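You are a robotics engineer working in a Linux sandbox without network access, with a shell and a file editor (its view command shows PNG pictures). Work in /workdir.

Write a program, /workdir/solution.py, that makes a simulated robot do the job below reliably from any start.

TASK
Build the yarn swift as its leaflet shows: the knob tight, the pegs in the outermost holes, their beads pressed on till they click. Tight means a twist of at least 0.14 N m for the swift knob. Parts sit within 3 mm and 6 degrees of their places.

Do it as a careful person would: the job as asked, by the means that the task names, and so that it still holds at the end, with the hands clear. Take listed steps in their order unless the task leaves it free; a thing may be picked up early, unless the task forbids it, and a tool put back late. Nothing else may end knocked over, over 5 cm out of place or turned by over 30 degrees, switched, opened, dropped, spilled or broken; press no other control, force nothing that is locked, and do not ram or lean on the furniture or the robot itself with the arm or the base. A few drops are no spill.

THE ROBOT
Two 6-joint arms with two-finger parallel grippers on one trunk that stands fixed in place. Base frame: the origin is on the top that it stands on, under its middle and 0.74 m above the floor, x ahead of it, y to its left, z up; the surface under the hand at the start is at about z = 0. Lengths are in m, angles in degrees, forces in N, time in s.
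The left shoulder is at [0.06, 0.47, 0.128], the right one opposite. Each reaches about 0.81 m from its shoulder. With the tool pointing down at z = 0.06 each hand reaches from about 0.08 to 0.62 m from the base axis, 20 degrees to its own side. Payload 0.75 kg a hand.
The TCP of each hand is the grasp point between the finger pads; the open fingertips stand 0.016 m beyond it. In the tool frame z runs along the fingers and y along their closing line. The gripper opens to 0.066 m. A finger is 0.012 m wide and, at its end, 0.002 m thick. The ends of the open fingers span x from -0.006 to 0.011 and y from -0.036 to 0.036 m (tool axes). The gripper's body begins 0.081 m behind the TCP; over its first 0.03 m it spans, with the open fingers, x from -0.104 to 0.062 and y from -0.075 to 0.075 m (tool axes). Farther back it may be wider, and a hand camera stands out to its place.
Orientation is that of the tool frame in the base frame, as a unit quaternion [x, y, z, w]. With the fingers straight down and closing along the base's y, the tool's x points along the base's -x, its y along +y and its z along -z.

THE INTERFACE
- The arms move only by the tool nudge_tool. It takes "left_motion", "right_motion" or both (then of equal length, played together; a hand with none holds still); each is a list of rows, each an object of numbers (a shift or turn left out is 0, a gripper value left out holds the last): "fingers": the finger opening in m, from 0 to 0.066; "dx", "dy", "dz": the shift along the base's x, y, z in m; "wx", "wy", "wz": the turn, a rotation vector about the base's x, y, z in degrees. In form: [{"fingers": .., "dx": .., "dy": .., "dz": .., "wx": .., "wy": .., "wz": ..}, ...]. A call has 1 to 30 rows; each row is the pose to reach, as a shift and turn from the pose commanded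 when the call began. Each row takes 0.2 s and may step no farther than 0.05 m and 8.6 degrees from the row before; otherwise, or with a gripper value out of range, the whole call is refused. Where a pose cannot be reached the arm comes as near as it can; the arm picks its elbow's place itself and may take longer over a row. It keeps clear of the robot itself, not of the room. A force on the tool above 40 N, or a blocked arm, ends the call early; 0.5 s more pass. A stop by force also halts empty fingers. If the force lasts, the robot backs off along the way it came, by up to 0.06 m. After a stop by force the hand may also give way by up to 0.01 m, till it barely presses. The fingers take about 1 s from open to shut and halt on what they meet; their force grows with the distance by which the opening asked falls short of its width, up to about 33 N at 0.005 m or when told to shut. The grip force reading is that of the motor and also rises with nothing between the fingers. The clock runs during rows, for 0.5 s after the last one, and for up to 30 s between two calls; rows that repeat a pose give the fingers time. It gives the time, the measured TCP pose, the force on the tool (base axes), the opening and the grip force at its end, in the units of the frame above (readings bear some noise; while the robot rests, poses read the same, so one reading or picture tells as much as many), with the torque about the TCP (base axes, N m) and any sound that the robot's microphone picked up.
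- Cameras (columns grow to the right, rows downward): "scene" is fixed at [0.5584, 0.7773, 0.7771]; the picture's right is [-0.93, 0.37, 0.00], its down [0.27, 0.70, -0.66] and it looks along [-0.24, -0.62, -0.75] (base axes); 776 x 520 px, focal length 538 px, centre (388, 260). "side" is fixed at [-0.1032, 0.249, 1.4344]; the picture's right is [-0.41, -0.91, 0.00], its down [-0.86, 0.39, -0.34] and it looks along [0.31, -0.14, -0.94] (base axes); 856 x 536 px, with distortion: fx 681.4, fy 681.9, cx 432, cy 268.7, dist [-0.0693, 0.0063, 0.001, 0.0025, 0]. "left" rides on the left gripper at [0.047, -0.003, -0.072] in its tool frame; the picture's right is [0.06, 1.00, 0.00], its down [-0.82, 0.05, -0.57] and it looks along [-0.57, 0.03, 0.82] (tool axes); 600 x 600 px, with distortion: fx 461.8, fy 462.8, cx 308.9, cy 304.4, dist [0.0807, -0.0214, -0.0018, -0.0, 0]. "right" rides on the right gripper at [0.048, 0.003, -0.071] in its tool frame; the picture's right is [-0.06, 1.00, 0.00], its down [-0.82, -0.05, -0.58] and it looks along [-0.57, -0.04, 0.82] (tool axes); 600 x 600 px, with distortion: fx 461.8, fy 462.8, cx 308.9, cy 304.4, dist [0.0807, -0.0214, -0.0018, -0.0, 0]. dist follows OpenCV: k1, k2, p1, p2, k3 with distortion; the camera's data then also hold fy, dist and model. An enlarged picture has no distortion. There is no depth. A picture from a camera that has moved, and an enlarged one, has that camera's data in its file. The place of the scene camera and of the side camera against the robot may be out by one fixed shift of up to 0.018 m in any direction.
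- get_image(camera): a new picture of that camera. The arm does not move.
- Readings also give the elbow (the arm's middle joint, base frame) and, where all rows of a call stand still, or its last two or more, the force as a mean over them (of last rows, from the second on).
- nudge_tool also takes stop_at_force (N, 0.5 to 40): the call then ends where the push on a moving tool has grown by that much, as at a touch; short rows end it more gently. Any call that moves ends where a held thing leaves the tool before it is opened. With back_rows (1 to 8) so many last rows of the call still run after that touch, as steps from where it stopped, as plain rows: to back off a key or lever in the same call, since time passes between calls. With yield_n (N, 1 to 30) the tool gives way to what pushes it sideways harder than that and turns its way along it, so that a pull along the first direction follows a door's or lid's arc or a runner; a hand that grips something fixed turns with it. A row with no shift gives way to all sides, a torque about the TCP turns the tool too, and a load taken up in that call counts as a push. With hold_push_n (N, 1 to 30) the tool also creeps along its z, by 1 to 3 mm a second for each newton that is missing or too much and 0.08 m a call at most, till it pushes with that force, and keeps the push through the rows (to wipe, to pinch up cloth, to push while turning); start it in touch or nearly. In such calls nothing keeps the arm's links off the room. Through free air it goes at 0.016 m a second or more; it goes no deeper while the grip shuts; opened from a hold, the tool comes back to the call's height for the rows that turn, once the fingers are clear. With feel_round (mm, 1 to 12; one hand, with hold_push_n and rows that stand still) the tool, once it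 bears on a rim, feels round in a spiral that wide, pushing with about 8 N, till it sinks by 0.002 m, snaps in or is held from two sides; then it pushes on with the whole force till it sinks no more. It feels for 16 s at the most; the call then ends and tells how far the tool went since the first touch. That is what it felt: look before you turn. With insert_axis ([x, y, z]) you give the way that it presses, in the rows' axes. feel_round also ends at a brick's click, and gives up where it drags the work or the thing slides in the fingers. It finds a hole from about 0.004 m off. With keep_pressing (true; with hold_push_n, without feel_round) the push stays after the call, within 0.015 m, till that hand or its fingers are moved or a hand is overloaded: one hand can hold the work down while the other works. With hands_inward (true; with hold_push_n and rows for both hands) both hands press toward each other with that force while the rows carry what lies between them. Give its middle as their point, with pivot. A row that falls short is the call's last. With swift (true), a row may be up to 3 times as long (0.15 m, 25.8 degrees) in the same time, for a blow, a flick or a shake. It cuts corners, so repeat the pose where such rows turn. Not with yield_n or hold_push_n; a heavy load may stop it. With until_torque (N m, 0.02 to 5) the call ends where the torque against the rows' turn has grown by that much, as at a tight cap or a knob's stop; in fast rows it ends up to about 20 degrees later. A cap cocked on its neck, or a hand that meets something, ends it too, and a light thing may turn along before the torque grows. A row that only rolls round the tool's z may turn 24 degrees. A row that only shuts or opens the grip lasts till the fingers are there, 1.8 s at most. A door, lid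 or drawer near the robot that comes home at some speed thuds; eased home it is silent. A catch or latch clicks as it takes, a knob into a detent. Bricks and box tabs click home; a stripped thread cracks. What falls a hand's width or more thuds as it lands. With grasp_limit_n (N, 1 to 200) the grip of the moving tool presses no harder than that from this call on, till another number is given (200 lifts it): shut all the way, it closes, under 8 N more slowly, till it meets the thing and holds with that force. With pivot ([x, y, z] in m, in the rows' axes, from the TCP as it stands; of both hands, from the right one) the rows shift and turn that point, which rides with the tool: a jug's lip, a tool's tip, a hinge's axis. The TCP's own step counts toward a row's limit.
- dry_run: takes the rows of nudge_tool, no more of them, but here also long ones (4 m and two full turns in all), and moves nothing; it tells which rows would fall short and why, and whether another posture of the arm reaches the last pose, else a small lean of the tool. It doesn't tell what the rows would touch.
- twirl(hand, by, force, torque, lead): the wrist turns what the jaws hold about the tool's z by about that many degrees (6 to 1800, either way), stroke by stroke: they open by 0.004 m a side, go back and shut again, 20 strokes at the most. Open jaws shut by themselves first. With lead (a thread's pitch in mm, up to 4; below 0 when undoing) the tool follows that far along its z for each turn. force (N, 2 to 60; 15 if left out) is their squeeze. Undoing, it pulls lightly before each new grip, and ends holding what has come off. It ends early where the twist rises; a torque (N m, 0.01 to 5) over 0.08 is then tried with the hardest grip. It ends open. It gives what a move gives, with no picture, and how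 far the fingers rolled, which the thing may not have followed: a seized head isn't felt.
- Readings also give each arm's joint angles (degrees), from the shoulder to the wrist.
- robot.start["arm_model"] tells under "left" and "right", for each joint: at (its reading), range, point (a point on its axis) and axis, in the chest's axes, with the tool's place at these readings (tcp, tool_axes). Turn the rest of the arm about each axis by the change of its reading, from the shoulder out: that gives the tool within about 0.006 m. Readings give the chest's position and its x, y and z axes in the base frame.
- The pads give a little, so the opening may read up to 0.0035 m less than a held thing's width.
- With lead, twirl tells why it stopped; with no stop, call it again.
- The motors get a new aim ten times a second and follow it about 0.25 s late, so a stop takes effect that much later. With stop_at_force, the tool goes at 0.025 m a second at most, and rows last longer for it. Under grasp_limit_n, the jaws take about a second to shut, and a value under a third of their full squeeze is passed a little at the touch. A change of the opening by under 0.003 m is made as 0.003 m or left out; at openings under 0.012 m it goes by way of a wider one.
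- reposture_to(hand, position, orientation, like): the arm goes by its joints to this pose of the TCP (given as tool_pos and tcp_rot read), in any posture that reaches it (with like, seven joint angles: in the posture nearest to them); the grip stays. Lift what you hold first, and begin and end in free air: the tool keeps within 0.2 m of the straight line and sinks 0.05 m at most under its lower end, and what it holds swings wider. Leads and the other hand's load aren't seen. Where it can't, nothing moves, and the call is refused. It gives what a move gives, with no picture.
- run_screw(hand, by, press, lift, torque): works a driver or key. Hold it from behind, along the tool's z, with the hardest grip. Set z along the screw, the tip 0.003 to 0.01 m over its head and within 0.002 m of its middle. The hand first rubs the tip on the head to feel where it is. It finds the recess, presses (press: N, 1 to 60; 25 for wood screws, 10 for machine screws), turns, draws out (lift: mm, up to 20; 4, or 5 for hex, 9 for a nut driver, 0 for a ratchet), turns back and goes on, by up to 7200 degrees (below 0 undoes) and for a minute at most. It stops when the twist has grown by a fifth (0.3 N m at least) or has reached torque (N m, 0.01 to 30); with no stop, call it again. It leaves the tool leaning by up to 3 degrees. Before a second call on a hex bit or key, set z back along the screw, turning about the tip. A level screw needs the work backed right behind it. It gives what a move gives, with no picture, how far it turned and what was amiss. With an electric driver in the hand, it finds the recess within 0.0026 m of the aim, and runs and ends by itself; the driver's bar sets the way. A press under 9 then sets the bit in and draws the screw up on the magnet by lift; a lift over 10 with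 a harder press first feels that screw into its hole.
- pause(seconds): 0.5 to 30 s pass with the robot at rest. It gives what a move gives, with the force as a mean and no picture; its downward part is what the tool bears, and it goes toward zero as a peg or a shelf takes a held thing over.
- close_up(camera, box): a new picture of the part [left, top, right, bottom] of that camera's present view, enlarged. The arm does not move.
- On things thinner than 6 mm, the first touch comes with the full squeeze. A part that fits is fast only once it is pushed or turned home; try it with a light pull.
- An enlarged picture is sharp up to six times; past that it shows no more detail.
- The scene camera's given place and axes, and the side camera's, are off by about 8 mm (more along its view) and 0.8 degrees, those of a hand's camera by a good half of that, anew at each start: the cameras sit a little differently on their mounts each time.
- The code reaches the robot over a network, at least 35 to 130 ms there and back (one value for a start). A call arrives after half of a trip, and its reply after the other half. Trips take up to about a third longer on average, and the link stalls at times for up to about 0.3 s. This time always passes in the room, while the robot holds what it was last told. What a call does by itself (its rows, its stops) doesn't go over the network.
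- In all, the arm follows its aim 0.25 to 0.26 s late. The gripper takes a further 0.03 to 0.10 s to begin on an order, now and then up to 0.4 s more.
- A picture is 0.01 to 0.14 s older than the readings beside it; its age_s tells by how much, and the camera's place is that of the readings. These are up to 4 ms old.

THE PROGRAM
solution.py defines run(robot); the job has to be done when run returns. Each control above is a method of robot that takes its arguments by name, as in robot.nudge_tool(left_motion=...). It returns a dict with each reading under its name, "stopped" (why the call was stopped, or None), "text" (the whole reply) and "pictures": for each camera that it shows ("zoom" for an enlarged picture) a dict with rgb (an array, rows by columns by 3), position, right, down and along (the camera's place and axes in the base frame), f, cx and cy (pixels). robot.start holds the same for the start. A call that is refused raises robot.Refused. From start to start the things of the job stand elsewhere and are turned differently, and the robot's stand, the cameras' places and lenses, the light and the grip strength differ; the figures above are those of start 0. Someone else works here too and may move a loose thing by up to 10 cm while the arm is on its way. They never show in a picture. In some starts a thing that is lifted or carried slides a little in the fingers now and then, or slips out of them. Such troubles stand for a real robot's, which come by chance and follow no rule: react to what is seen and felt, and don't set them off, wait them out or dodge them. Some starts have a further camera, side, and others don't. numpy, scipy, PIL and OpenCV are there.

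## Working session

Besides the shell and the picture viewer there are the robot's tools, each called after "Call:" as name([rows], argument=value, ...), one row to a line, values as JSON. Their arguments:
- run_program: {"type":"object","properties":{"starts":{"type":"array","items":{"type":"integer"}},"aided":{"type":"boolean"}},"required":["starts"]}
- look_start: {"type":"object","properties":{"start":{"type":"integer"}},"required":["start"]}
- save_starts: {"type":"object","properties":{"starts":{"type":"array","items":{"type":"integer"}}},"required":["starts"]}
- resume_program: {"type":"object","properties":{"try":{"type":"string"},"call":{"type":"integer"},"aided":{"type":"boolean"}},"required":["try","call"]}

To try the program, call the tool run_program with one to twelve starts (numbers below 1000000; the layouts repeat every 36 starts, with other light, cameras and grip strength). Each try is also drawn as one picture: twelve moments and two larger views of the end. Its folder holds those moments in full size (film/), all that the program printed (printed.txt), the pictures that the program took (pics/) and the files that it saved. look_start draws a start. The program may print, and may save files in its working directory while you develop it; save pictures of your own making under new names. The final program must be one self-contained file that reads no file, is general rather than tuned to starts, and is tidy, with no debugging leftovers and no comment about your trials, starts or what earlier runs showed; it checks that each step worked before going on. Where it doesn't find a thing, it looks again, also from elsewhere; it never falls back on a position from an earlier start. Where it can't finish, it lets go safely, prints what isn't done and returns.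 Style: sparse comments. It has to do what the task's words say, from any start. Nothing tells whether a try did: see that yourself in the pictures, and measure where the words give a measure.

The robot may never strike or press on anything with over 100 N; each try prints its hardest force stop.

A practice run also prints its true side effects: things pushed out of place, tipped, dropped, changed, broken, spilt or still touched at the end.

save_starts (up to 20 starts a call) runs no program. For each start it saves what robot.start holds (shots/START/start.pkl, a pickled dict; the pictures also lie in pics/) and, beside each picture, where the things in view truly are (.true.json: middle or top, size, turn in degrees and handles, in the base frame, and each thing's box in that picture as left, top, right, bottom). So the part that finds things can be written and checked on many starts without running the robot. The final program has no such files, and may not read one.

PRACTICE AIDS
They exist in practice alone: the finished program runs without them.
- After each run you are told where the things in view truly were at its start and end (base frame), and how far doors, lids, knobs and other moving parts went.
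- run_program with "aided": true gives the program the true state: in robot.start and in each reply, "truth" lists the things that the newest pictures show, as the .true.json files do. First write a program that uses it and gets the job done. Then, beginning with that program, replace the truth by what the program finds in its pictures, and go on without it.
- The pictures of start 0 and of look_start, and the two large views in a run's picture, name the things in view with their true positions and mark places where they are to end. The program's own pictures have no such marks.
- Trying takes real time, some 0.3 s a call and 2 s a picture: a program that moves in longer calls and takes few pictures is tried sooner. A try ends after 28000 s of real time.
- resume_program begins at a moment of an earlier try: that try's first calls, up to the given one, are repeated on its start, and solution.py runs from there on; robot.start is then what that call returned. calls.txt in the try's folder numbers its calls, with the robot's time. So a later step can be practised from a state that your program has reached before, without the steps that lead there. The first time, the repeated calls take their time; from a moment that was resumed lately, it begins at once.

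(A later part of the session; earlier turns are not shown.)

```bash
cd /workdir; wc -l src/*; cat src/e_plan.py
```

```text
   435 src/a_arm.py
   222 src/b_shapes.py
   278 src/c_view.py
   239 src/d_find.py
   177 src/e_plan.py
  1052 src/f_job.py
  2403 total

Placing = namedtuple('Placing', 'cost p R')
Plan = namedtuple('Plan', 'cost arm p R offset direct')
NOWHERE = Placing(np.inf, None, None)
ANY_TURN, RISES, PITCHES = range(0, 360, 15), (0, .02, .045), (0, -10, -20, -30, -40, 15, 30)
SIGHT = rot_y(-20) @ UP


def opening_for(part):
    return min(part.hold.width + (.022, .012, .012, .009)[part.cramped], OPEN)


def tips_below(point, R):
    """How far the fingertips reach below a point of the hand."""
    return max(R[2] @ (point - (x, 0, .016)) for x in (-.004, .008))


def hover(R):
    """How far above a part the hand can be and still have it in the picture."""
    return .028 if R[2, 0] < -.6 else .045


def best_of(plans):
    return min((plan for plan in plans if plan.cost < np.inf), key=lambda plan: plan.cost, default=None)


class Scene:
    """What stands where, and how the arms get at it."""
    POLE = np.vstack([ball_ring(.03 * UP, .032, .02), ball_line(.06 * UP, .1 * UP, .037, 3),
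                      ball_line(.12 * UP, [-.06, 0, .5], .03, 14)])

    def __init__(self, arms):
        self.arms, self.loose, self.swift = arms, [], []
        self.table, self.fixed, self.helper = None, self.POLE, None

    def other(self, arm):
        return self.arms[1 - self.arms.index(arm)]

    def obstacles(self, arm=None, without=()):
        """Balls around all things, and around the other arm if one is named."""
        held = [a.load for a in self.arms]
        balls = [part.balls() for part in self.loose + self.swift if part not in without and part not in held and not part.lost]
        return np.vstack([self.fixed, *balls, *([self.other(arm).balls()] if arm else [])])

    def upward(self, arm, q, height):
        p, R = arm.pose(q)
        if height < p[2] + .002:
            return [q]
        inward = unit((arm.shoulder - p) * FLAT)
        tops = p * FLAT + height * UP + np.arange(0, .15, .006)[:, None] * inward
        return arm.line(q, next((top for top in tops if arm.solve(top, R)[2] > arm.LOW[2] + 3), tops[0]))

    def route(self, arm, start, goal, gap):
        """The lowest clear way up, across and down, or None."""
        balls, loaded = self.obstacles(arm), arm.load is not None

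        def room(q):
            return min(arm.clearance(q, g, balls, loaded) for g in {gap, arm.gap()})

        for margin, graze in (.022, .002), (.012, .002), (.004, .008):
            for height in np.arange(min(arm.pose(start)[0][2], arm.pose(goal)[0][2]), .37, .015):
                up, down = self.upward(arm, start, height), self.upward(arm, goal, height)
                across = np.linspace(up[-1], down[-1], int(abs(up[-1] - down[-1]).max() / 2.5) + 2)
                if (all(arm.slack(q) > -2 and arm.lowest(q) > .03 and room(q) > margin for q in across) and
                        all(min(map(room, leg)) > min(room(leg[0]) - graze, .003) for leg in (up, down))):
                    return [leg for leg in (up, list(across), down[::-1]) if len(leg) > 1]
        return None

    def rest_pose(self, arm):
        return arm.solve(arm.shoulder * FLAT + .2 * heading(10 * arm.side) + .3 * UP, tool_axes(10 * arm.side))

    def rests(self, arm):
        return norm(arm.pose()[0] - arm.pose(self.rest_pose(arm))[0]) < .04

    def travel(self, arm, goal, fingers=None):
        other = self.other(arm)
        if other is not self.helper and other.load is None and not self.rests(other):
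            self.park(other)
        self.drive(arm, goal, fingers)

    def park(self, arm):
        self.drive(arm, self.rest_pose(arm))

    def drive(self, arm, goal, fingers=None):
        """Goes to these joints; where there is no direct way, with the arm drawn in."""
        if arm.name in arm.link.adrift:
            arm.sync()
        gap, start, rest = arm.gap() if fingers is None else fingers, arm.joints(), self.rest_pose(arm)
        here, there = (np.r_[q[0], rest[1:5], q[5]] for q in (start, goal))
        for vias in [], [there], [here], [here, there], *([rest + np.eye(6)[5] * roll] for roll in (0, 90, -90)):
            stops = [start, *vias, goal]
            ways = [self.route(arm, a, b, gap) for a, b in zip(stops, stops[1:])]
            if all(ways):
                return arm.follow(sum(ways, []), fingers=fingers)
        raise Failed(f'no clear way for the {arm.name} arm')

    def placing(self, arm, X, offset, R, gap, balls, turns=ANY_TURN, rises=RISES, roll=0, loaded=False):
        """The best of these turns about the vertical for a hand whose point at offset is to be at X."""
        best = NOWHERE
        for angle in turns:
            S = rot_z(angle) @ R
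            way = [arm.solve(X - S @ offset + rise * UP, S) for rise in rises]
            slack = min(map(arm.slack, way))
            if slack <= 0:
                continue
            # The last degrees of the elbow add hardly any reach.
            slack = min(slack, (min(q[2] for q in way) - arm.LOW[2]) ** 2 / 60)
            cost = 4 / (slack + 2) + ((way[0][5] - roll) / 130) ** 2 + abs(way[0][3]) / 40
            if cost < best.cost:
                room = min(arm.clearance(q, gap, balls, loaded) for q in way)
                cost += (.01 / room) ** 2 if room > .001 else np.inf
                best = min(best, Placing(cost, X - S @ offset, S), key=lambda placing: placing.cost)
        return best

    def grasp(self, arm, part, pitch, turns, balls, aside=0):
        """The best of these turns for taking a part with the hand so pitched."""
        R, touch = tool_axes(0, pitch), np.array([.002 * (part.kind != 'knob'), 0, part.hold.bite])
        X = part.world(np.array([aside, 0, part.hold.height]))
        if part.is_bar:
            turns, own = bearing(part.R[:, 0]) + np.array([0, 180]), part.balls()
            balls = np.vstack([balls, own[norm(own[:, :3] - X) > .05]])
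        X[2] = max(X[2], tips_below(touch, R) + .0015)
        cost, p, R = self.placing(arm, X, touch, R, opening_for(part), balls - [0, 0, 0, .005 * (part.cramped > 2)], turns)
        cost += abs(pitch) / 12 + max(pitch, 0) / 4 * (part.kind == 'peg')
        return Plan(cost, arm, p, R, None if R is None else (part.p - p) @ R, True)

    def plan(self, part, balls, target=None, arms=None, rises=RISES, pitches=PITCHES):
        """The best arm and grip to take a standing part from among the balls and bring it to a target, or None."""
        plans, there = [], self.obstacles(without=[part, *self.swift])
        for arm in arms or self.arms:
            for pitch in pitches:
                if any(plan.cost < abs(pitch) / 12 for plan in plans):
                    continue
                plan = self.grasp(arm, part, pitch, ANY_TURN, balls)
                if plan.cost < np.inf and target is not None:
                    placing = self.placing(arm, target, plan.offset, tool_axes(0, pitch), opening_for(part), there, rises=rises)
                    plan = plan._replace(cost=plan.cost + placing.cost)
                plans.append(plan)
        return best_of(plans)

    def plan_turn(self, part, arms):
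        """Any grip on a part, best one from which the hand can turn it as far upright as may be; or None."""
        balls, tilt, plans = self.obstacles(without=[part]), tilt_of(part.R), []
        if part.is_bar:
            # The middle is left for the other hand.
            plans = [self.grasp(arm, part, pitch, None, balls, aside)
                     for arm, pitch, aside in product(arms, PITCHES, (.045, -.045, .07, -.07))]
        for arm, pitch, side in product(arms * (not part.is_bar), range(-50, 41, 10), (1, -1)):
            swing = (50 - pitch) * (side < 0) if part.kind == 'peg' else 45 + side * (pitch + 5)
            swing = swing if part.kind == 'bead' else 90 * (swing >= 90)
            plan = self.grasp(arm, part, pitch, [bearing(side * part.R[:, 2])] if 20 < tilt < 160 else ANY_TURN, balls)
            plans.append(plan._replace(cost=plan.cost + max(tilt - swing, 0) / 6))
        return best_of(plan._replace(direct=False) for plan in plans)

    def resting(self, arm, spot, tilt):
        """Where the hand rests its load on a spot; one that stays tilted points sideways, to be taken again."""
        axis = tool_axes(0) @ arm.load_axes[:, 2]
        part = copy(arm.load).lay(spot, bearing(axis), tilt)
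        R = align(axis, part.R[:, 2]) @ tool_axes(0)
        X = spot + UP * max(part.middle()[2], tips_below(arm.middle(), R) + .001)
        sideways = bearing(spot - arm.shoulder) - bearing(axis) + np.r_[60:121:15, 240:301:15]
        turns = sideways if tilt and not part.is_bar else ANY_TURN
        return self.placing(arm, X, arm.middle(), R, opening_for(part), self.obstacles(arm), turns, loaded=part.is_bar)

    def viewpoint(self, arm, X, aside=0, pitch=0, distance=.26):
        """Joints from which the camera sees X, about as far away and aside from the arm's plane as asked."""
        balls = self.obstacles()
        choices = [(abs(a - aside) / 30 + abs(b - pitch) / 15 + abs(d - distance) / .06, a, b, d)
                   for a in range(-150, 151, 15) for b in range(-40, 21, 10) for d in np.arange(.14, .43, .04)]
        for _, a, b, d in sorted(choices):
            R = tool_axes(bearing(X - arm.shoulder) + a * arm.side, b)
            p = X - R @ (arm.mount[0] + d * SIGHT)
            q = arm.solve(p, R)
            if arm.slack(q) > 3 and (p[2] > .06 and arm.clearance(q, OPEN, balls) > .025 if self.table else
                                     p[2] > .19 and .08 < p[0] < .46):
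                return q
        raise Failed('no place to look from')
```

```bash
cd /workdir; cat src/a_arm.py
```

```text
"""Builds the yarn swift with two soft arms, guided by their hand cameras. Metres and degrees."""
from collections import namedtuple
from contextlib import suppress
from copy import copy
from functools import lru_cache, partial
from itertools import chain, combinations, product, takewhile

import cv2
import numpy as np
from scipy import ndimage
from scipy.optimize import least_squares
from scipy.spatial.distance import cdist
from scipy.spatial.transform import Rotation

UP = np.array([0., 0., 1.])
FLAT = np.array([1., 1., 0.])
OPEN = .066


class Failed(Exception):
    """A step did not work."""


def norm(v):
    return np.linalg.norm(v, axis=-1)


def unit(v):
    return v / np.maximum(norm(v), 1e-12)[..., None]


def wrap(angle, period=360):
    return (angle + period / 2) % period - period / 2


def heading(angle):
    return np.array([np.cos(np.radians(angle)), np.sin(np.radians(angle)), 0.])


def bearing(v):
    return np.degrees(np.arctan2(v[1], v[0]))


def rot_z(angle):
    c, s, _ = heading(angle)
    return np.array([[c, -s, 0], [s, c, 0], [0, 0, 1]])


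def rot_y(angle):
    c, s, _ = heading(angle)
    return np.array([[c, 0, s], [0, 1, 0], [-s, 0, c]])


def turn(vector):
    return cv2.Rodrigues(np.radians(np.asarray(vector, float)))[0]


def turn_of(R):
    return Rotation.from_matrix(R).as_rotvec(degrees=True)


def tilt_of(R):
    return np.degrees(np.arccos(np.clip(R[2, 2], -1, 1)))


def tilt_between(A, B):
    return np.degrees(np.arccos(np.clip((np.sum(A * B) - 1) / 2, -1, 1)))


def align(a, b):
    """The smallest rotation that takes the direction a to b."""
    return turn(unit(np.cross(a, b + [1e-9, 3e-9, 2e-9])) * np.degrees(np.arccos(np.clip(a @ b, -1, 1))))


def segment_distance(X, a, b):
    t = np.clip(((X - a) * (b - a)).sum(-1) / np.maximum(norm(b - a) ** 2, 1e-12), 0, 1)
    return norm(X - a - t[..., None] * (b - a))


def ball_line(a, b, radius, count):
    return np.c_[np.linspace(a, b, count), np.full(count, radius)]


def ball_ring(middle, reach, radius):
    around = np.linspace(0, 360, int(5 * reach / radius), endpoint=False)
    return np.array([[*(middle + reach * heading(a)), radius] for a in around])


def tool_axes(azimuth, pitch=0.):
    """Fingers down, closing across the azimuth; a negative pitch points them along it."""
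    return rot_z(azimuth) @ rot_y(pitch) @ np.diag([-1., 1., -1.])


def camera_axes(picture):
    u, _, v = np.linalg.svd(np.array([picture['right'], picture['down'], picture['along']], float).T)
    return u @ v


@lru_cache
def hand_boxes(gap):
    """Lowest and highest corners of boxes around the hand, in tool axes."""
    z = np.array([16, 9, 1, -10, -26, -46, -70])
    grown, y = np.minimum((16 - z[1:]) / 58, 1), gap * 500
    boxes = [((-4 - 24 * g, side * y, low), (8 + 20 * g, side * (y + 2 + 25 * g), high))
             for g, low, high in zip(grown, z[1:], z) for side in (1, -1)]
    boxes += [((-25, -75, -98), (25, 75, -70)), ((25, -14, -95), (63, 14, -72)),
              ((-120, -25, -140), (0, 25, -90)), ((-42, -42, -230), (42, 42, -98))]
    return np.min(boxes, 1) / 1000, np.max(boxes, 1) / 1000


class Link:
    """The robot, with its newest readings and what it has heard."""

    def __init__(self, robot):
        self.robot, self.readings, self.sounds, self.adrift = robot, robot.start, '', {'left', 'right'}

    def call(self, name, **arguments):
        try:
            reply = getattr(self.robot, name)(**arguments)
        except self.robot.Refused as refusal:
            raise Failed(f'{name} was refused: {refusal}')
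        if reply.get('stopped'):
            self.adrift = {'left', 'right'}
        if 'left_tool_pos' in reply:
            self.readings = reply
        self.sounds += ' ' + str(reply.get('heard') or '')
        return reply


class Arm:
    UPPER, FORE, HAND = np.array([.0596, 0, .3]), .3, .1998
    LOW = np.array([-170, -90, 20, -165, 8, -170])
    HIGH = np.array([170, 68, 168, 165, 123, 170])
    FRICTION = np.array([.3, .55, .45, .2, .15, .33])
    # Spread of the errors: joint zeros, camera turn and shift, base shift and turn.
    ERRORS = np.r_[1.5, 1, 1, 4, 3, 4, [.4] * 3, [.004] * 3, [.006] * 3, [.5] * 3]

    def __init__(self, link, name):
        self.link, self.name = link, name
        start = link.readings
        model, picture = start['arm_model'][name], start['pictures'][name]
        self.shoulder = np.add(start['chest position'], model['point'][1])
        self.base = np.vstack([ball_ring(self.shoulder * FLAT + .05 * UP, .09, .03), [*self.shoulder, .055]])
        self.side = 1 if name == 'right' else -1
        p, R = np.array(self.read('tool_pos')), Rotation.from_quat(self.read('tcp_rot')).as_matrix()
        self.mount = R.T @ (picture['position'] - p), R.T @ camera_axes(picture)
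        self.errors, self.known = np.zeros(18), (None, None)
        self.command = self.joints()
        self.load = self.offset = self.load_axes = self.table_colour = None

    def read(self, key):
        return self.link.readings[f'{self.name}_{key}']

    def chain(self, q):
        """Nominal elbow, wrist, TCP and tool axes."""
        R = rot_z(q[0]) @ rot_y(q[1])
        elbow = self.shoulder + R @ self.UPPER
        R = R @ rot_y(q[2])
        wrist = elbow + R[:, 2] * self.FORE
        R = R @ rot_z(q[3]) @ rot_y(q[4]) @ rot_z(q[5])
        return elbow, wrist, wrist + R[:, 2] * self.HAND, R

    def unchain(self, p, R):
        w = p - R[:, 2] * self.HAND - self.shoulder
        upper, bend = norm(self.UPPER), np.arctan2(self.UPPER[0], self.UPPER[2])
        e = np.arccos(np.clip((w @ w - upper ** 2 - self.FORE ** 2) / (2 * upper * self.FORE), -1, 1))
        lift = np.arctan2(norm(w[:2]), w[2]) - np.arctan2(self.FORE * np.sin(e), upper + self.FORE * np.cos(e))
        q = np.degrees([np.arctan2(w[1], w[0]), lift - bend, e + bend])
        M = (rot_z(q[0]) @ rot_y(q[1] + q[2])).T @ R
        return np.r_[q, bearing(M[:, 2]), tilt_of(M), bearing(M[2] * [-1, 1, 1])]

    def joints(self):
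        """The joint readings, made finer by the reading of the tool's position."""
        if self.known[0] is not self.link.readings:
            q = np.delete(self.read('joint angles'), 2) * [self.side, 1, 1, self.side, 1, self.side]
            p = self.chain(q)[2]
            J = np.array([self.chain(q + d)[2] - p for d in np.eye(6) / 10]).T * 10
            self.known = self.link.readings, q + J.T @ np.linalg.solve(J @ J.T + 2e-6 * np.eye(3), self.read('tool_pos') - p)
        return self.known[1].copy()

    def pose(self, q=None, errors=None):
        """The true TCP and tool axes at these joint readings."""
        e = self.errors if errors is None else errors
        p, R = self.chain((self.joints() if q is None else q) + e[:6])[2:]
        B = turn(e[15:])
        return B @ (p - self.shoulder) + self.shoulder + e[12:15], B @ R

    def camera(self, q, errors=None):
        e = self.errors if errors is None else errors
        p, R = self.pose(q, e)
        return p + R @ (self.mount[0] + e[9:12]), R @ turn(e[6:9]) @ self.mount[1]

    def solve(self, p, R):
        e = self.errors
        B = turn(e[15:])
        return self.unchain(B.T @ (p - self.shoulder - e[12:15]) + self.shoulder, B.T @ R) - e[:6]

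    def slack(self, q):
        return min((q - self.LOW).min(), (self.HIGH - q).min())

    def point(self, offset, q=None):
        p, R = self.pose(q)
        return p + R @ offset

    def rates(self, offset):
        """How a point of the hand moves per degree of each joint."""
        q = self.joints()
        return np.array([self.point(offset, q + d) - self.point(offset, q - d) for d in np.eye(6) / 2]).T

    def sag(self, q):
        return np.array([0, 2 * norm((self.chain(q)[1] - self.shoulder)[:2]), .5, 0, 0, 0])

    def play(self, commands, fingers=None, **options):
        """Sends joint commands as rows; returns why the motion was stopped, if it was."""
        for first in range(0, len(commands), 30):
            p0, R0 = self.chain(self.command)[2:]
            rows = []
            for q in commands[first:first + 30]:
                p, R = self.chain(q)[2:]
                rows.append(dict(zip(('dx', 'dy', 'dz', 'wx', 'wy', 'wz'), np.r_[p - p0, turn_of(R @ R0.T)].tolist())))
                if fingers is not None:
                    rows[-1]['fingers'] = float(np.clip(fingers, 0, OPEN))
            stopped = self.link.call('nudge_tool', **{self.name + '_motion': rows}, **options)['stopped']
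            self.command = self.joints() if stopped else q.copy()
            if stopped:
                return stopped
        return None

    def run(self, commands, fingers=None):
        stopped = self.play(commands, fingers)
        if stopped:
            raise Failed(f'the {self.name} arm was stopped: {stopped}')

    def push(self, goal, rows):
        self.run(np.linspace(self.command, goal, max(rows, len(self.bridge(self.command, goal))) + 1)[1:])

    def grip(self, opening):
        self.play([self.command], opening)
        return self.gap()

    def sync(self):
        """Ties the commanded pose to the measured one; only in free air."""
        q = self.joints()
        q = q - self.sag(q)
        p, R = self.chain(q)[2:]
        try:
            self.link.call('reposture_to', hand=self.name, position=p.tolist(),
                           orientation=Rotation.from_matrix(R).as_quat().tolist())
        except Failed:
            return
        self.command = q
        self.link.adrift.discard(self.name)

    def line(self, q, p, R=None):
        """Joints along the straight way from the joints q to a pose."""
        p0, R0 = self.pose(q)
        w = turn_of(R @ R0.T) if R is not None else np.zeros(3)
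        n = int(max(norm(p - p0) / .012, norm(w) / 4)) + 1
        way = [self.solve(p0 + (p - p0) * t, turn(w * t) @ R0) for t in np.arange(1, n + 1) / n]
        return [q] + [np.clip(s, self.LOW - 2, self.HIGH + 2) for s in way]

    def follow(self, legs, speed=.035, fingers=None):
        """Runs through legs of joint waypoints, leading each joint by its friction and sag."""
        rows = [legs[0][0]]
        for leg in legs:
            leg = np.array(leg)
            poses = [self.chain(q)[2:] for q in leg]
            steps = [max(norm(b[0] - a[0]) / speed, tilt_between(a[1], b[1]) / 7, abs(d).max() / 7, 1e-6)
                     for a, b, d in zip(poses, poses[1:], np.diff(leg, axis=0))]
            gone = np.r_[0, np.cumsum(steps)]
            n = int(gone[-1] + 1.7)
            marks = np.minimum(np.arange(1, n + 1) / (n - .7), 1) * gone[-1]
            rows += list(np.array([np.interp(marks, gone, joint) for joint in leg.T]).T)
        lead = self.command + self.sag(rows[0]) - rows[0]
        commands = [self.command]
        for a, b in zip(rows, rows[1:]):
            lead = np.clip(lead + 4 * (b - a), -self.FRICTION, self.FRICTION)
            commands += self.bridge(commands[-1], b + lead - self.sag(b))
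        self.run(commands[1:], fingers)

    def bridge(self, a, b):
        """Rows from one command to the next within the limits of a step."""
        (p0, R0), (p1, R1) = self.chain(a)[2:], self.chain(b)[2:]
        n = int(max(norm(p1 - p0) / .046, tilt_between(R0, R1) / 8.2)) + 1
        return list(np.linspace(a, b, n + 1)[1:])

    def move(self, p, R=None, speed=.012, fingers=None):
        self.follow([self.line(self.joints(), np.asarray(p, float), R)], speed, fingers)

    def reach(self, offset, X, R, tolerance, mask=1):
        """Brings a point of the hand to X, aiming beyond it by what it fell short."""
        p = self.pose()[0]
        for _ in range(3):
            miss = (X - self.point(offset)) * mask
            if norm(miss) > tolerance:
                p = p + miss
                self.move(p, R, .008)

    def rise(self, height, speed=.02):
        self.move(self.pose()[0] + height * UP, speed=speed)

    def back_off(self, distance):
        self.move(self.point(-distance * UP))

    def nudge(self, offset, shift, rows=2):
        """Shifts a point of the hand a little, by the three joints that do so most finely."""
        q, step = self.joints(), np.zeros(6)
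        step[[1, 3, 4]] = np.linalg.solve(self.rates(offset)[:, [1, 3, 4]], shift)
        self.push(q - self.sag(q) + (abs(step) > .08) * (.9 * step + self.FRICTION * np.sign(step)), rows)

    def settle(self, offset, X, tolerance=.0007, in_height=.0012, tries=4):
        for _ in range(tries):
            miss = X - self.point(offset)
            miss[2] *= abs(miss[2]) > in_height
            if norm(miss) < tolerance:
                return
            self.nudge(offset, miss)
        if self.point(offset)[2] > X[2] + in_height:
            # Something is in the way below: take the weight off it.
            self.nudge(offset, .0005 * UP)

    def press(self, depth, rows=3):
        """Leans on what lies below, as hard as if to sink by that depth."""
        q, goal = self.joints(), self.command.copy()
        step = depth / -self.rates(np.zeros(3))[2, 1]
        goal[1] = q[1] + step + self.FRICTION[1] * np.sign(step) - self.sag(q)[1]
        self.push(goal, rows)

    def relax(self):
        self.push(self.joints() - self.sag(self.joints()), 2)

    def tug(self):
        """Pulls lightly upward; tells whether the load came along."""
        self.relax()
        height = self.pose()[0][2]
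        self.press(-.007)
        trace('pull', self.load, arm=self, rose=self.pose()[0] - height * UP)
        return self.pose()[0][2] > height + .0035

    def rub(self, offset, X, tries, drop=.002):
        """Slides a point of the load over a rim towards X, pressing lightly; tells whether it dropped in."""
        drag, last = .0015, None
        for k in range(tries):
            q, P, rates = self.joints(), self.point(offset), self.rates(offset)
            if P[2] < X[2] - drop:
                break
            miss, touching = (X - P)[:2], P[2] < X[2] + .002
            if last is not None:
                went = (P - last[0])[:2] @ last[1] / (last[1] @ last[1])
                drag = np.clip(drag + .001 * (went < .4) - .0007 * (went > 1.6), .0005, .005)
            if touching and norm(miss) < .0007:
                miss = .001 * heading(137 * k)[:2]
            last = (P, miss) if touching else None
            lean = np.linalg.solve(rates[:2, 3:5], miss * (1 + drag / norm(miss) if touching else .5))
            goal = self.command.copy()
            goal[3:5] = lean + (q[3:5] + self.FRICTION[3:5] * np.clip(lean / .15, -1, 1) if touching else goal[3:5])
            goal[1] = q[1] + (X[2] - P[2] - .0035) / rates[2, 1] + self.FRICTION[1] - self.sag(q)[1]
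            self.push(goal, 5)
        return self.point(offset)[2] < X[2] - drop

    def peck(self, offset, X):
        """Lets a point of the load down through X with a few newtons at most; tells whether it sank in."""
        stalls, P = 0, self.point(offset)
        for _ in range(8):
            if stalls == 2 or P[2] < X[2] - .0045:
                break
            self.nudge(offset, (X - P) * FLAT * (P[2] > X[2]) - .0035 * UP)
            last, P = P, self.point(offset)
            trace('peck', miss=P - X)
            stalls += P[2] > max(last[2] - .0019, X[2] - .003)
        return P[2] < X[2] - .003

    def roll(self, angle, step=22, **options):
        """Turns about the tool's z, clockwise from above; returns why it was stopped, if it was."""
        return self.play(np.linspace(self.command, self.command + np.eye(6)[5] * angle, int(abs(angle) / step) + 2)[1:], **options)

    def take(self, part):
        p, R = self.pose()
        self.load, self.offset, self.load_axes = part, (part.p - p) @ R, R.T @ part.R

    def carry(self):
        if self.load:
            p, R = self.pose()
            self.load.p, self.load.R = p + R @ self.offset, R @ self.load_axes

    def middle(self):
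        """The middle of the load, in tool axes."""
        return self.offset + self.load_axes[:, 2] * self.load.shape.height / 2

    def load_balls(self):
        balls = self.load.shape.balls()
        return np.c_[balls[:, :3] @ self.load_axes.T + self.offset, balls[:, 3]]

    def lowest(self, q):
        """The height of the fingertips, or of the load if that is lower."""
        p, R = self.pose(q)
        balls = np.vstack([[0, 0, .016, 0], self.load_balls() if self.load else np.zeros((0, 4))])
        return p[2] + (balls[:, :3] @ R[2] - balls[:, 3]).min()

    def gap(self):
        return round(self.read('finger_gap'), 3)

    def holds(self):
        return self.load is not None and .004 < self.gap() < self.load.hold.width + .012

    def slid(self):
        """How far the load has slid from between the pads."""
        hold = self.load.hold
        return norm((self.offset + self.load_axes[:, 2] * hold.height - hold.bite * UP)[self.load.is_bar:])

    def balls(self):
        """The arm with its load, as an obstacle."""
        q = self.joints()
        (p, R), (elbow, wrist) = self.pose(), self.chain(q + self.errors[:6])[:2]
        P = np.vstack([np.stack(np.meshgrid(*[np.linspace(a, b, int((b - a) / .025) + 2) for a, b in zip(*box)]), -1).reshape(-1, 3)
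                       for box in zip(*hand_boxes(self.gap()))])
        self.carry()
        return np.vstack([np.c_[P @ R.T + p, np.full(len(P), .005)], self.base, ball_line(elbow, wrist, .04, 8),
                          ball_line(self.shoulder, elbow, .045, 8), self.load.balls() if self.load else np.zeros((0, 4))])

    def clearance(self, q, gap, balls, loaded=False):
        """How near the arm would come to the balls, to the table or to itself."""
        (p, R), (low, high) = self.pose(q), hand_boxes(gap)
        elbow, wrist, p0, R0 = self.chain(q)
        room = (segment_distance(balls[:, :3], *self.chain(q + self.errors[:6])[:2]) - balls[:, 3]).min() - .04
        above = p[2] + np.minimum(low * R[2], high * R[2])[-4:].sum(1).min()
        own = np.vstack([self.base, ball_line(self.shoulder, elbow, .04, 8), ball_line(elbow, .7 * wrist + .3 * elbow, .015, 8)])
        balls = balls[norm(balls[:, :3] - p + .06 * R[:, 2]) < .25]
        P = np.vstack([(balls[:, :3] - p) @ R, (own[:, :3] - p0) @ R0])
        distance = norm(np.maximum(np.maximum(low - P[:, None], P[:, None] - high), 0)).min(1)
        if loaded:
            held = self.load_balls()
            distance = np.minimum(distance, (cdist(P, held[:, :3]) - held[:, 3]).min(1))
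        distance -= np.r_[balls[:, 3], own[:, 3]]
        return min(room, above, distance[:-8].min(), 5 * distance[-8:].min())
```

```bash
cd /workdir; cat src/b_shapes.py
```

```text
class Shape:
    """A solid with its origin in the middle of its underside."""
    colour, height, radius, plain = '', 0, 0, .5

    def paint(self, P):
        return np.full(len(P), CLASSES.index(self.colour))

    def entry(self, origin, directions):
        """How far along each ray the solid is first met; infinite for a miss."""
        middle, reach = UP * self.height / 2, np.hypot(self.radius, self.height / 2)
        nearest = directions @ (middle - origin)
        t = nearest[:, None] + np.linspace(-reach, reach, int(np.clip(reach / .0008, 30, 130)))
        hit = self.inside(origin + directions[:, None] * t[..., None]) & (t > 0)
        return np.where(hit, t, np.inf).min(1)


class Turned(Shape):
    def __init__(self, colour, millimetres, plain=.5):
        self.colour, self.profile, self.plain = colour, np.array(millimetres) / 1000, plain
        self.radius, self.height = self.profile.max(0)
        self.outer = self.profile[:self.profile[:, 1].argmax() + 1]

    def inside(self, P, skin=.0004):
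        z = P[..., 2]
        r = np.interp(z, self.outer[:, 1] + np.arange(len(self.outer)) * 1e-9, self.outer[:, 0])
        return (z > self.outer[0, 1] + skin) & (z < self.height - skin) & (np.hypot(P[..., 0], P[..., 1]) < r - skin)

    def edges(self, eye, step):
        """Points and tangents of the outline and the sharp edges that face the eye."""
        profile, runs = self.profile, np.diff(self.profile, axis=0)
        normals = unit(runs[:, ::-1] * [1, -1])
        away, toward = norm(eye[:2]), np.arctan2(eye[1], eye[0])
        points, tangents = [], []
        for i, (r, z) in enumerate(profile[1:-1], 1):
            a = np.linspace(0, 2 * np.pi, int(np.clip(2 * np.pi * r / step, 14, 200)), endpoint=False)
            below, above = (normals[j, 0] * (away * np.cos(a) - r) + normals[j, 1] * (eye[2] - z) > 0 for j in (i - 1, i))
            convex, sharp = normals[i - 1] @ runs[i] < 0, normals[i - 1] @ normals[i] < .8
            a = a[(below != above) & convex | below & above & sharp] + toward
            points.append(np.c_[r * np.cos(a), r * np.sin(a), np.full(len(a), z)])
            tangents.append(np.c_[-np.sin(a), np.cos(a), 0 * a])
        for (r, z), run, normal in zip(profile, runs, normals):
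            k = (normal[0] * r - normal[1] * (eye[2] - z)) / (normal[0] * away + 1e-12)
            n = int(norm(run) / step + .5)
            if run[1] > 0 and abs(k) < 1 and n:
                for a in toward + np.arccos(k), toward - np.arccos(k):
                    lift = np.array([[np.cos(a), np.sin(a), 0], UP])
                    points.append(([r, z] + run * (np.arange(n)[:, None] + .5) / n) @ lift)
                    tangents.append(np.tile(unit(run @ lift), (n, 1)))
        return np.vstack(points), np.vstack(tangents)

    @lru_cache
    def balls(self):
        z = np.linspace(self.outer[0, 1] + .004, self.height - .004, int(self.height / .009) + 1)
        r = np.interp(z, self.outer[:, 1], self.outer[:, 0])
        return np.array([[*(max(b - .006, 0) * heading(a)[:2]), h, min(b, .006)] for h, b in zip(z, r)
                         for a in np.linspace(0, 360, int(b / .0025) if b > .008 else 1, endpoint=False)])


class Bead(Shape):
    colour, height, radius = 'yellow', .024, .0131
    middle = UP * .012

    def inside(self, P, skin=.0004):
        return (norm(P - self.middle) < self.radius - skin) & (P[..., 2] > skin)

    def edges(self, eye, step):
        sight, k = unit(eye - self.middle), self.radius / norm(eye - self.middle)
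        u = unit(np.cross(sight, [.3, .9, .1]))
        v = np.cross(sight, u)
        a = np.linspace(0, 2 * np.pi, int(np.clip(2 * np.pi * self.radius / step, 14, 200)), endpoint=False)[:, None]
        P = self.middle + self.radius * (k * sight + np.sqrt(1 - k * k) * (np.cos(a) * u + np.sin(a) * v))
        return P[P[:, 2] > 0], (np.cos(a) * v - np.sin(a) * u)[P[:, 2] > 0]

    def balls(self):
        return np.array([[*self.middle, self.radius]])


class Bar(Shape):
    """An arm of the cross, along its x axis."""
    colour, height, radius, width = 'wood', .016, .165, .028
    NOTCH, BAND, HOLES = .0142, (.0404, .0745), (.09, .12, .15)

    def __init__(self, band, notch_up):
        self.band, self.notch_up = band, notch_up
        L, W, H, N = self.radius, self.width / 2, self.height, self.NOTCH
        floor, roof = (0, H / 2) if notch_up else (H / 2, H)
        lines = []
        for x in 1, -1:
            for y in 1, -1:
                side = (0, y, 0)
                lines += [((x * N, y * W, H), (x * L, y * W, H), UP, side), ((x * N, y * W, 0), (x * L, y * W, 0), -UP, side),
                          ((0, y * W, roof), (x * N, y * W, roof), UP, side), ((0, y * W, floor), (x * N, y * W, floor), -UP, side),
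                          ((x * L, y * W, 0), (x * L, y * W, H), (x, 0, 0), side)]
                lines += [((x * b, y * W, 0), (x * b, y * W, H), side, side) for b in self.BAND]
            lines += [((x * L, -W, H), (x * L, W, H), UP, (x, 0, 0)), ((x * L, -W, 0), (x * L, W, 0), -UP, (x, 0, 0))]
            lines += [((x * b, -W, z), (x * b, W, z), up, up) for b in self.BAND for z, up in ((H, UP), (0, -UP))]
            lines += [((x * N, -W, H * notch_up), (x * N, W, H * notch_up), UP if notch_up else -UP, (-x, 0, 0))]
        self.lines = np.array(lines, float)
        self.holes = [(0, roof, .00415), (0, floor, .00415)] + [(x * h, H - .0003, .00505) for x in (1, -1) for h in self.HOLES]

    def paint(self, P):
        banded = (abs(P[:, 0]) > self.BAND[0]) & (abs(P[:, 0]) < self.BAND[1])
        return np.where(banded, CLASSES.index(self.band), CLASSES.index('wood'))

    def inside(self, P, skin=.0004):
        x, y, z = abs(P[..., 0]), abs(P[..., 1]), P[..., 2] - self.height / 2
        notch = (x < self.NOTCH + skin) & ((z if self.notch_up else -z) > -skin)
        return (x < self.radius - skin) & (y < self.width / 2 - skin) & (abs(z) < self.height / 2 - skin) & ~notch

    def edges(self, eye, step):
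        points, tangents = [], []
        for a, b, one, other in self.lines:
            facing = (eye - a) @ one > 0, (eye - a) @ other > 0
            n = int(norm(b - a) / step + .5)
            if n and (facing[0] != facing[1] or facing[0] and one @ other > 0):
                points.append(a + (b - a) * (np.arange(n)[:, None] + .5) / n)
                tangents.append(np.tile(unit(b - a), (n, 1)))
        a = np.arange(14) * np.pi / 7
        for x, z, r in self.holes:
            points.append(np.c_[x + r * np.cos(a), r * np.sin(a), np.full(14, z)])
            tangents.append(np.c_[-np.sin(a), np.cos(a), 0 * a])
        return np.vstack(points), np.vstack(tangents)

    @lru_cache
    def balls(self):
        return np.array([[x, y, .008, .009] for x in np.linspace(-.157, .157, 27) for y in (-.006, .006)])


# Brightness, red against blue and green against both, as logarithms over the table's colour; then their spreads.
COLOURS = {
    'table': (0, 0, 0, .2, .05, .025),
    'green': (-.5, .14, .15, .22, .06, .035),
    'wood': (-.15, .85, .03, .25, .12, .025),
    'yellow': (-.28, 1.36, .32, .28, .17, .06),
    'purple': (-.5, .3, -.42, .22, .08, .08),
    'white': (.25, .33, 0, .2, .06, .025),
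    'teal': (-.37, -.49, .35, .25, .22, .1),
    'orange': (-.2, 1.24, -.08, .25, .14, .03),
    'brown': (-.62, .89, -.01, .16, .07, .02),
    'black': (-1.2, .24, -.01, .35, .08, .03),
}
CLASSES = [*COLOURS, 'shaded wood']

SHAPES = {
    'foot': Turned('green', [(0, 0), (65, 1.2), (65, 9.2), (62, 11), (26, 17), (22.8, 21.7), (3.9, 22), (3.9, 116.5),
                             (2.8, 118), (0, 118)]),
    'column': Turned('wood', [(0, 0), (20, 0), (20, 8), (14, 16), (14, 34), (20, 42), (20, 50), (4.15, 50), (4.15, 49)]),
    'ring': Turned('white', [(0, 0), (19.8, .2), (19.9, 8.7), (4.15, 9), (4.15, 8)]),
    'teal arm': Bar('teal', True),
    'orange arm': Bar('orange', False),
    'collar': Turned('yellow', [(0, 0), (11.6, 0), (11.9, 8.4), (4.15, 9), (4.15, 8)]),
    'knob': Turned('purple', [(0, 0), (16.2, 0), (16.8, 3), (16.8, 17), (14.3, 20), (0, 20)], .27),
    'peg': Turned('wood', [(0, 11), (8, 11), (8, 19), (7, 23), (7, 81), (4, 81), (4, 88), (3.3, 89), (0, 89)]),
    'bead': Bead(),
}
PEG_WITH_TENON = Turned('shaded wood', [(0, 0), (4.2, 0), (4.9, 1), (4.9, 11), *SHAPES['peg'].profile[1:] * 1000])

# Where a part is held: its width there, the height on the part and how far beyond the TCP the pads touch.
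Hold = namedtuple('Hold', 'width height bite')
HOLDS = {
    'foot': Hold(.008, .056, .01), 'column': Hold(.04, .005, .0125), 'ring': Hold(.04, .005, .0125),
    'teal arm': Hold(.028, .005, .0125), 'orange arm': Hold(.028, .012, .01), 'collar': Hold(.024, .005, .0125),
    'knob': Hold(.033, .01, .009), 'peg': Hold(.014, .034, .01), 'bead': Hold(.026, .012, .007),
}
BAR_ON_EDGE = Hold(.016, .008, .016)
# The parts on the spindle in their order, and the heights of their undersides.
SEATS = {'column': .022, 'ring': .072, 'teal arm': .081, 'orange arm': .081, 'collar': .097, 'knob': .107}
KIT = {**dict.fromkeys(SEATS, 1), 'peg': 4, 'bead': 4}


class Part:
    def __init__(self, kind, p, R=None):
        self.kind, self.shape, self.hold = kind, SHAPES[kind], HOLDS[kind]
        self.is_bar = isinstance(self.shape, Bar)
        self.p, self.R = np.array(p, float), np.eye(3) if R is None else R
        self.tries, self.cramped, self.lost, self.unsure = 0, 0, False, False

    def world(self, P):
        return P @ self.R.T + self.p

    def local(self, X):
        return (X - self.p) @ self.R

    def middle(self):
        return self.world(UP * self.shape.height / 2)

    def fallen(self):
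        return tilt_of(self.R) > 25

    def moved(self, shift):
        part = copy(self)
        part.p = self.p + shift
        return part

    def lay(self, spot, toward, tilt):
        """Rests the part on the table, with its axis tilted toward a bearing."""
        self.shape = PEG_WITH_TENON if self.kind == 'peg' else self.shape
        self.hold = BAR_ON_EDGE if self.is_bar and tilt == 90 else HOLDS[self.kind]
        self.R, half = align(self.R[:, 2], rot_z(toward) @ rot_y(tilt) @ UP) @ self.R, self.shape.height / 2
        aside = Bar.width / 2 if self.is_bar else self.shape.radius
        self.p = spot * FLAT + UP * (aside if tilt % 180 else half) - self.R[:, 2] * half
        return self

    def rolls(self):
        """A bar as it would lie on each of its four faces."""
        bars = [copy(self).shift(self.middle(), np.r_[0, 0, 0, angle * self.R[:, 0]]) for angle in range(0, 360, 90)]
        return [bar.lay(self.middle(), bearing(bar.R[:, 2]), 90 * round(tilt_of(bar.R) / 90)) for bar in bars]

    def face(self, axis):
        """Turns the part about its middle until it points that way."""
        return self.shift(self.middle(), np.r_[0, 0, 0, turn_of(align(self.R[:, 2], axis))])

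    def shift(self, pivot, motion):
        R = turn(motion[3:])
        self.p, self.R = pivot + R @ (self.p - pivot) + motion[:3], R @ self.R
        return self

    def balls(self):
        balls = self.shape.balls()
        return np.c_[self.world(balls[:, :3]), balls[:, 3]]
```

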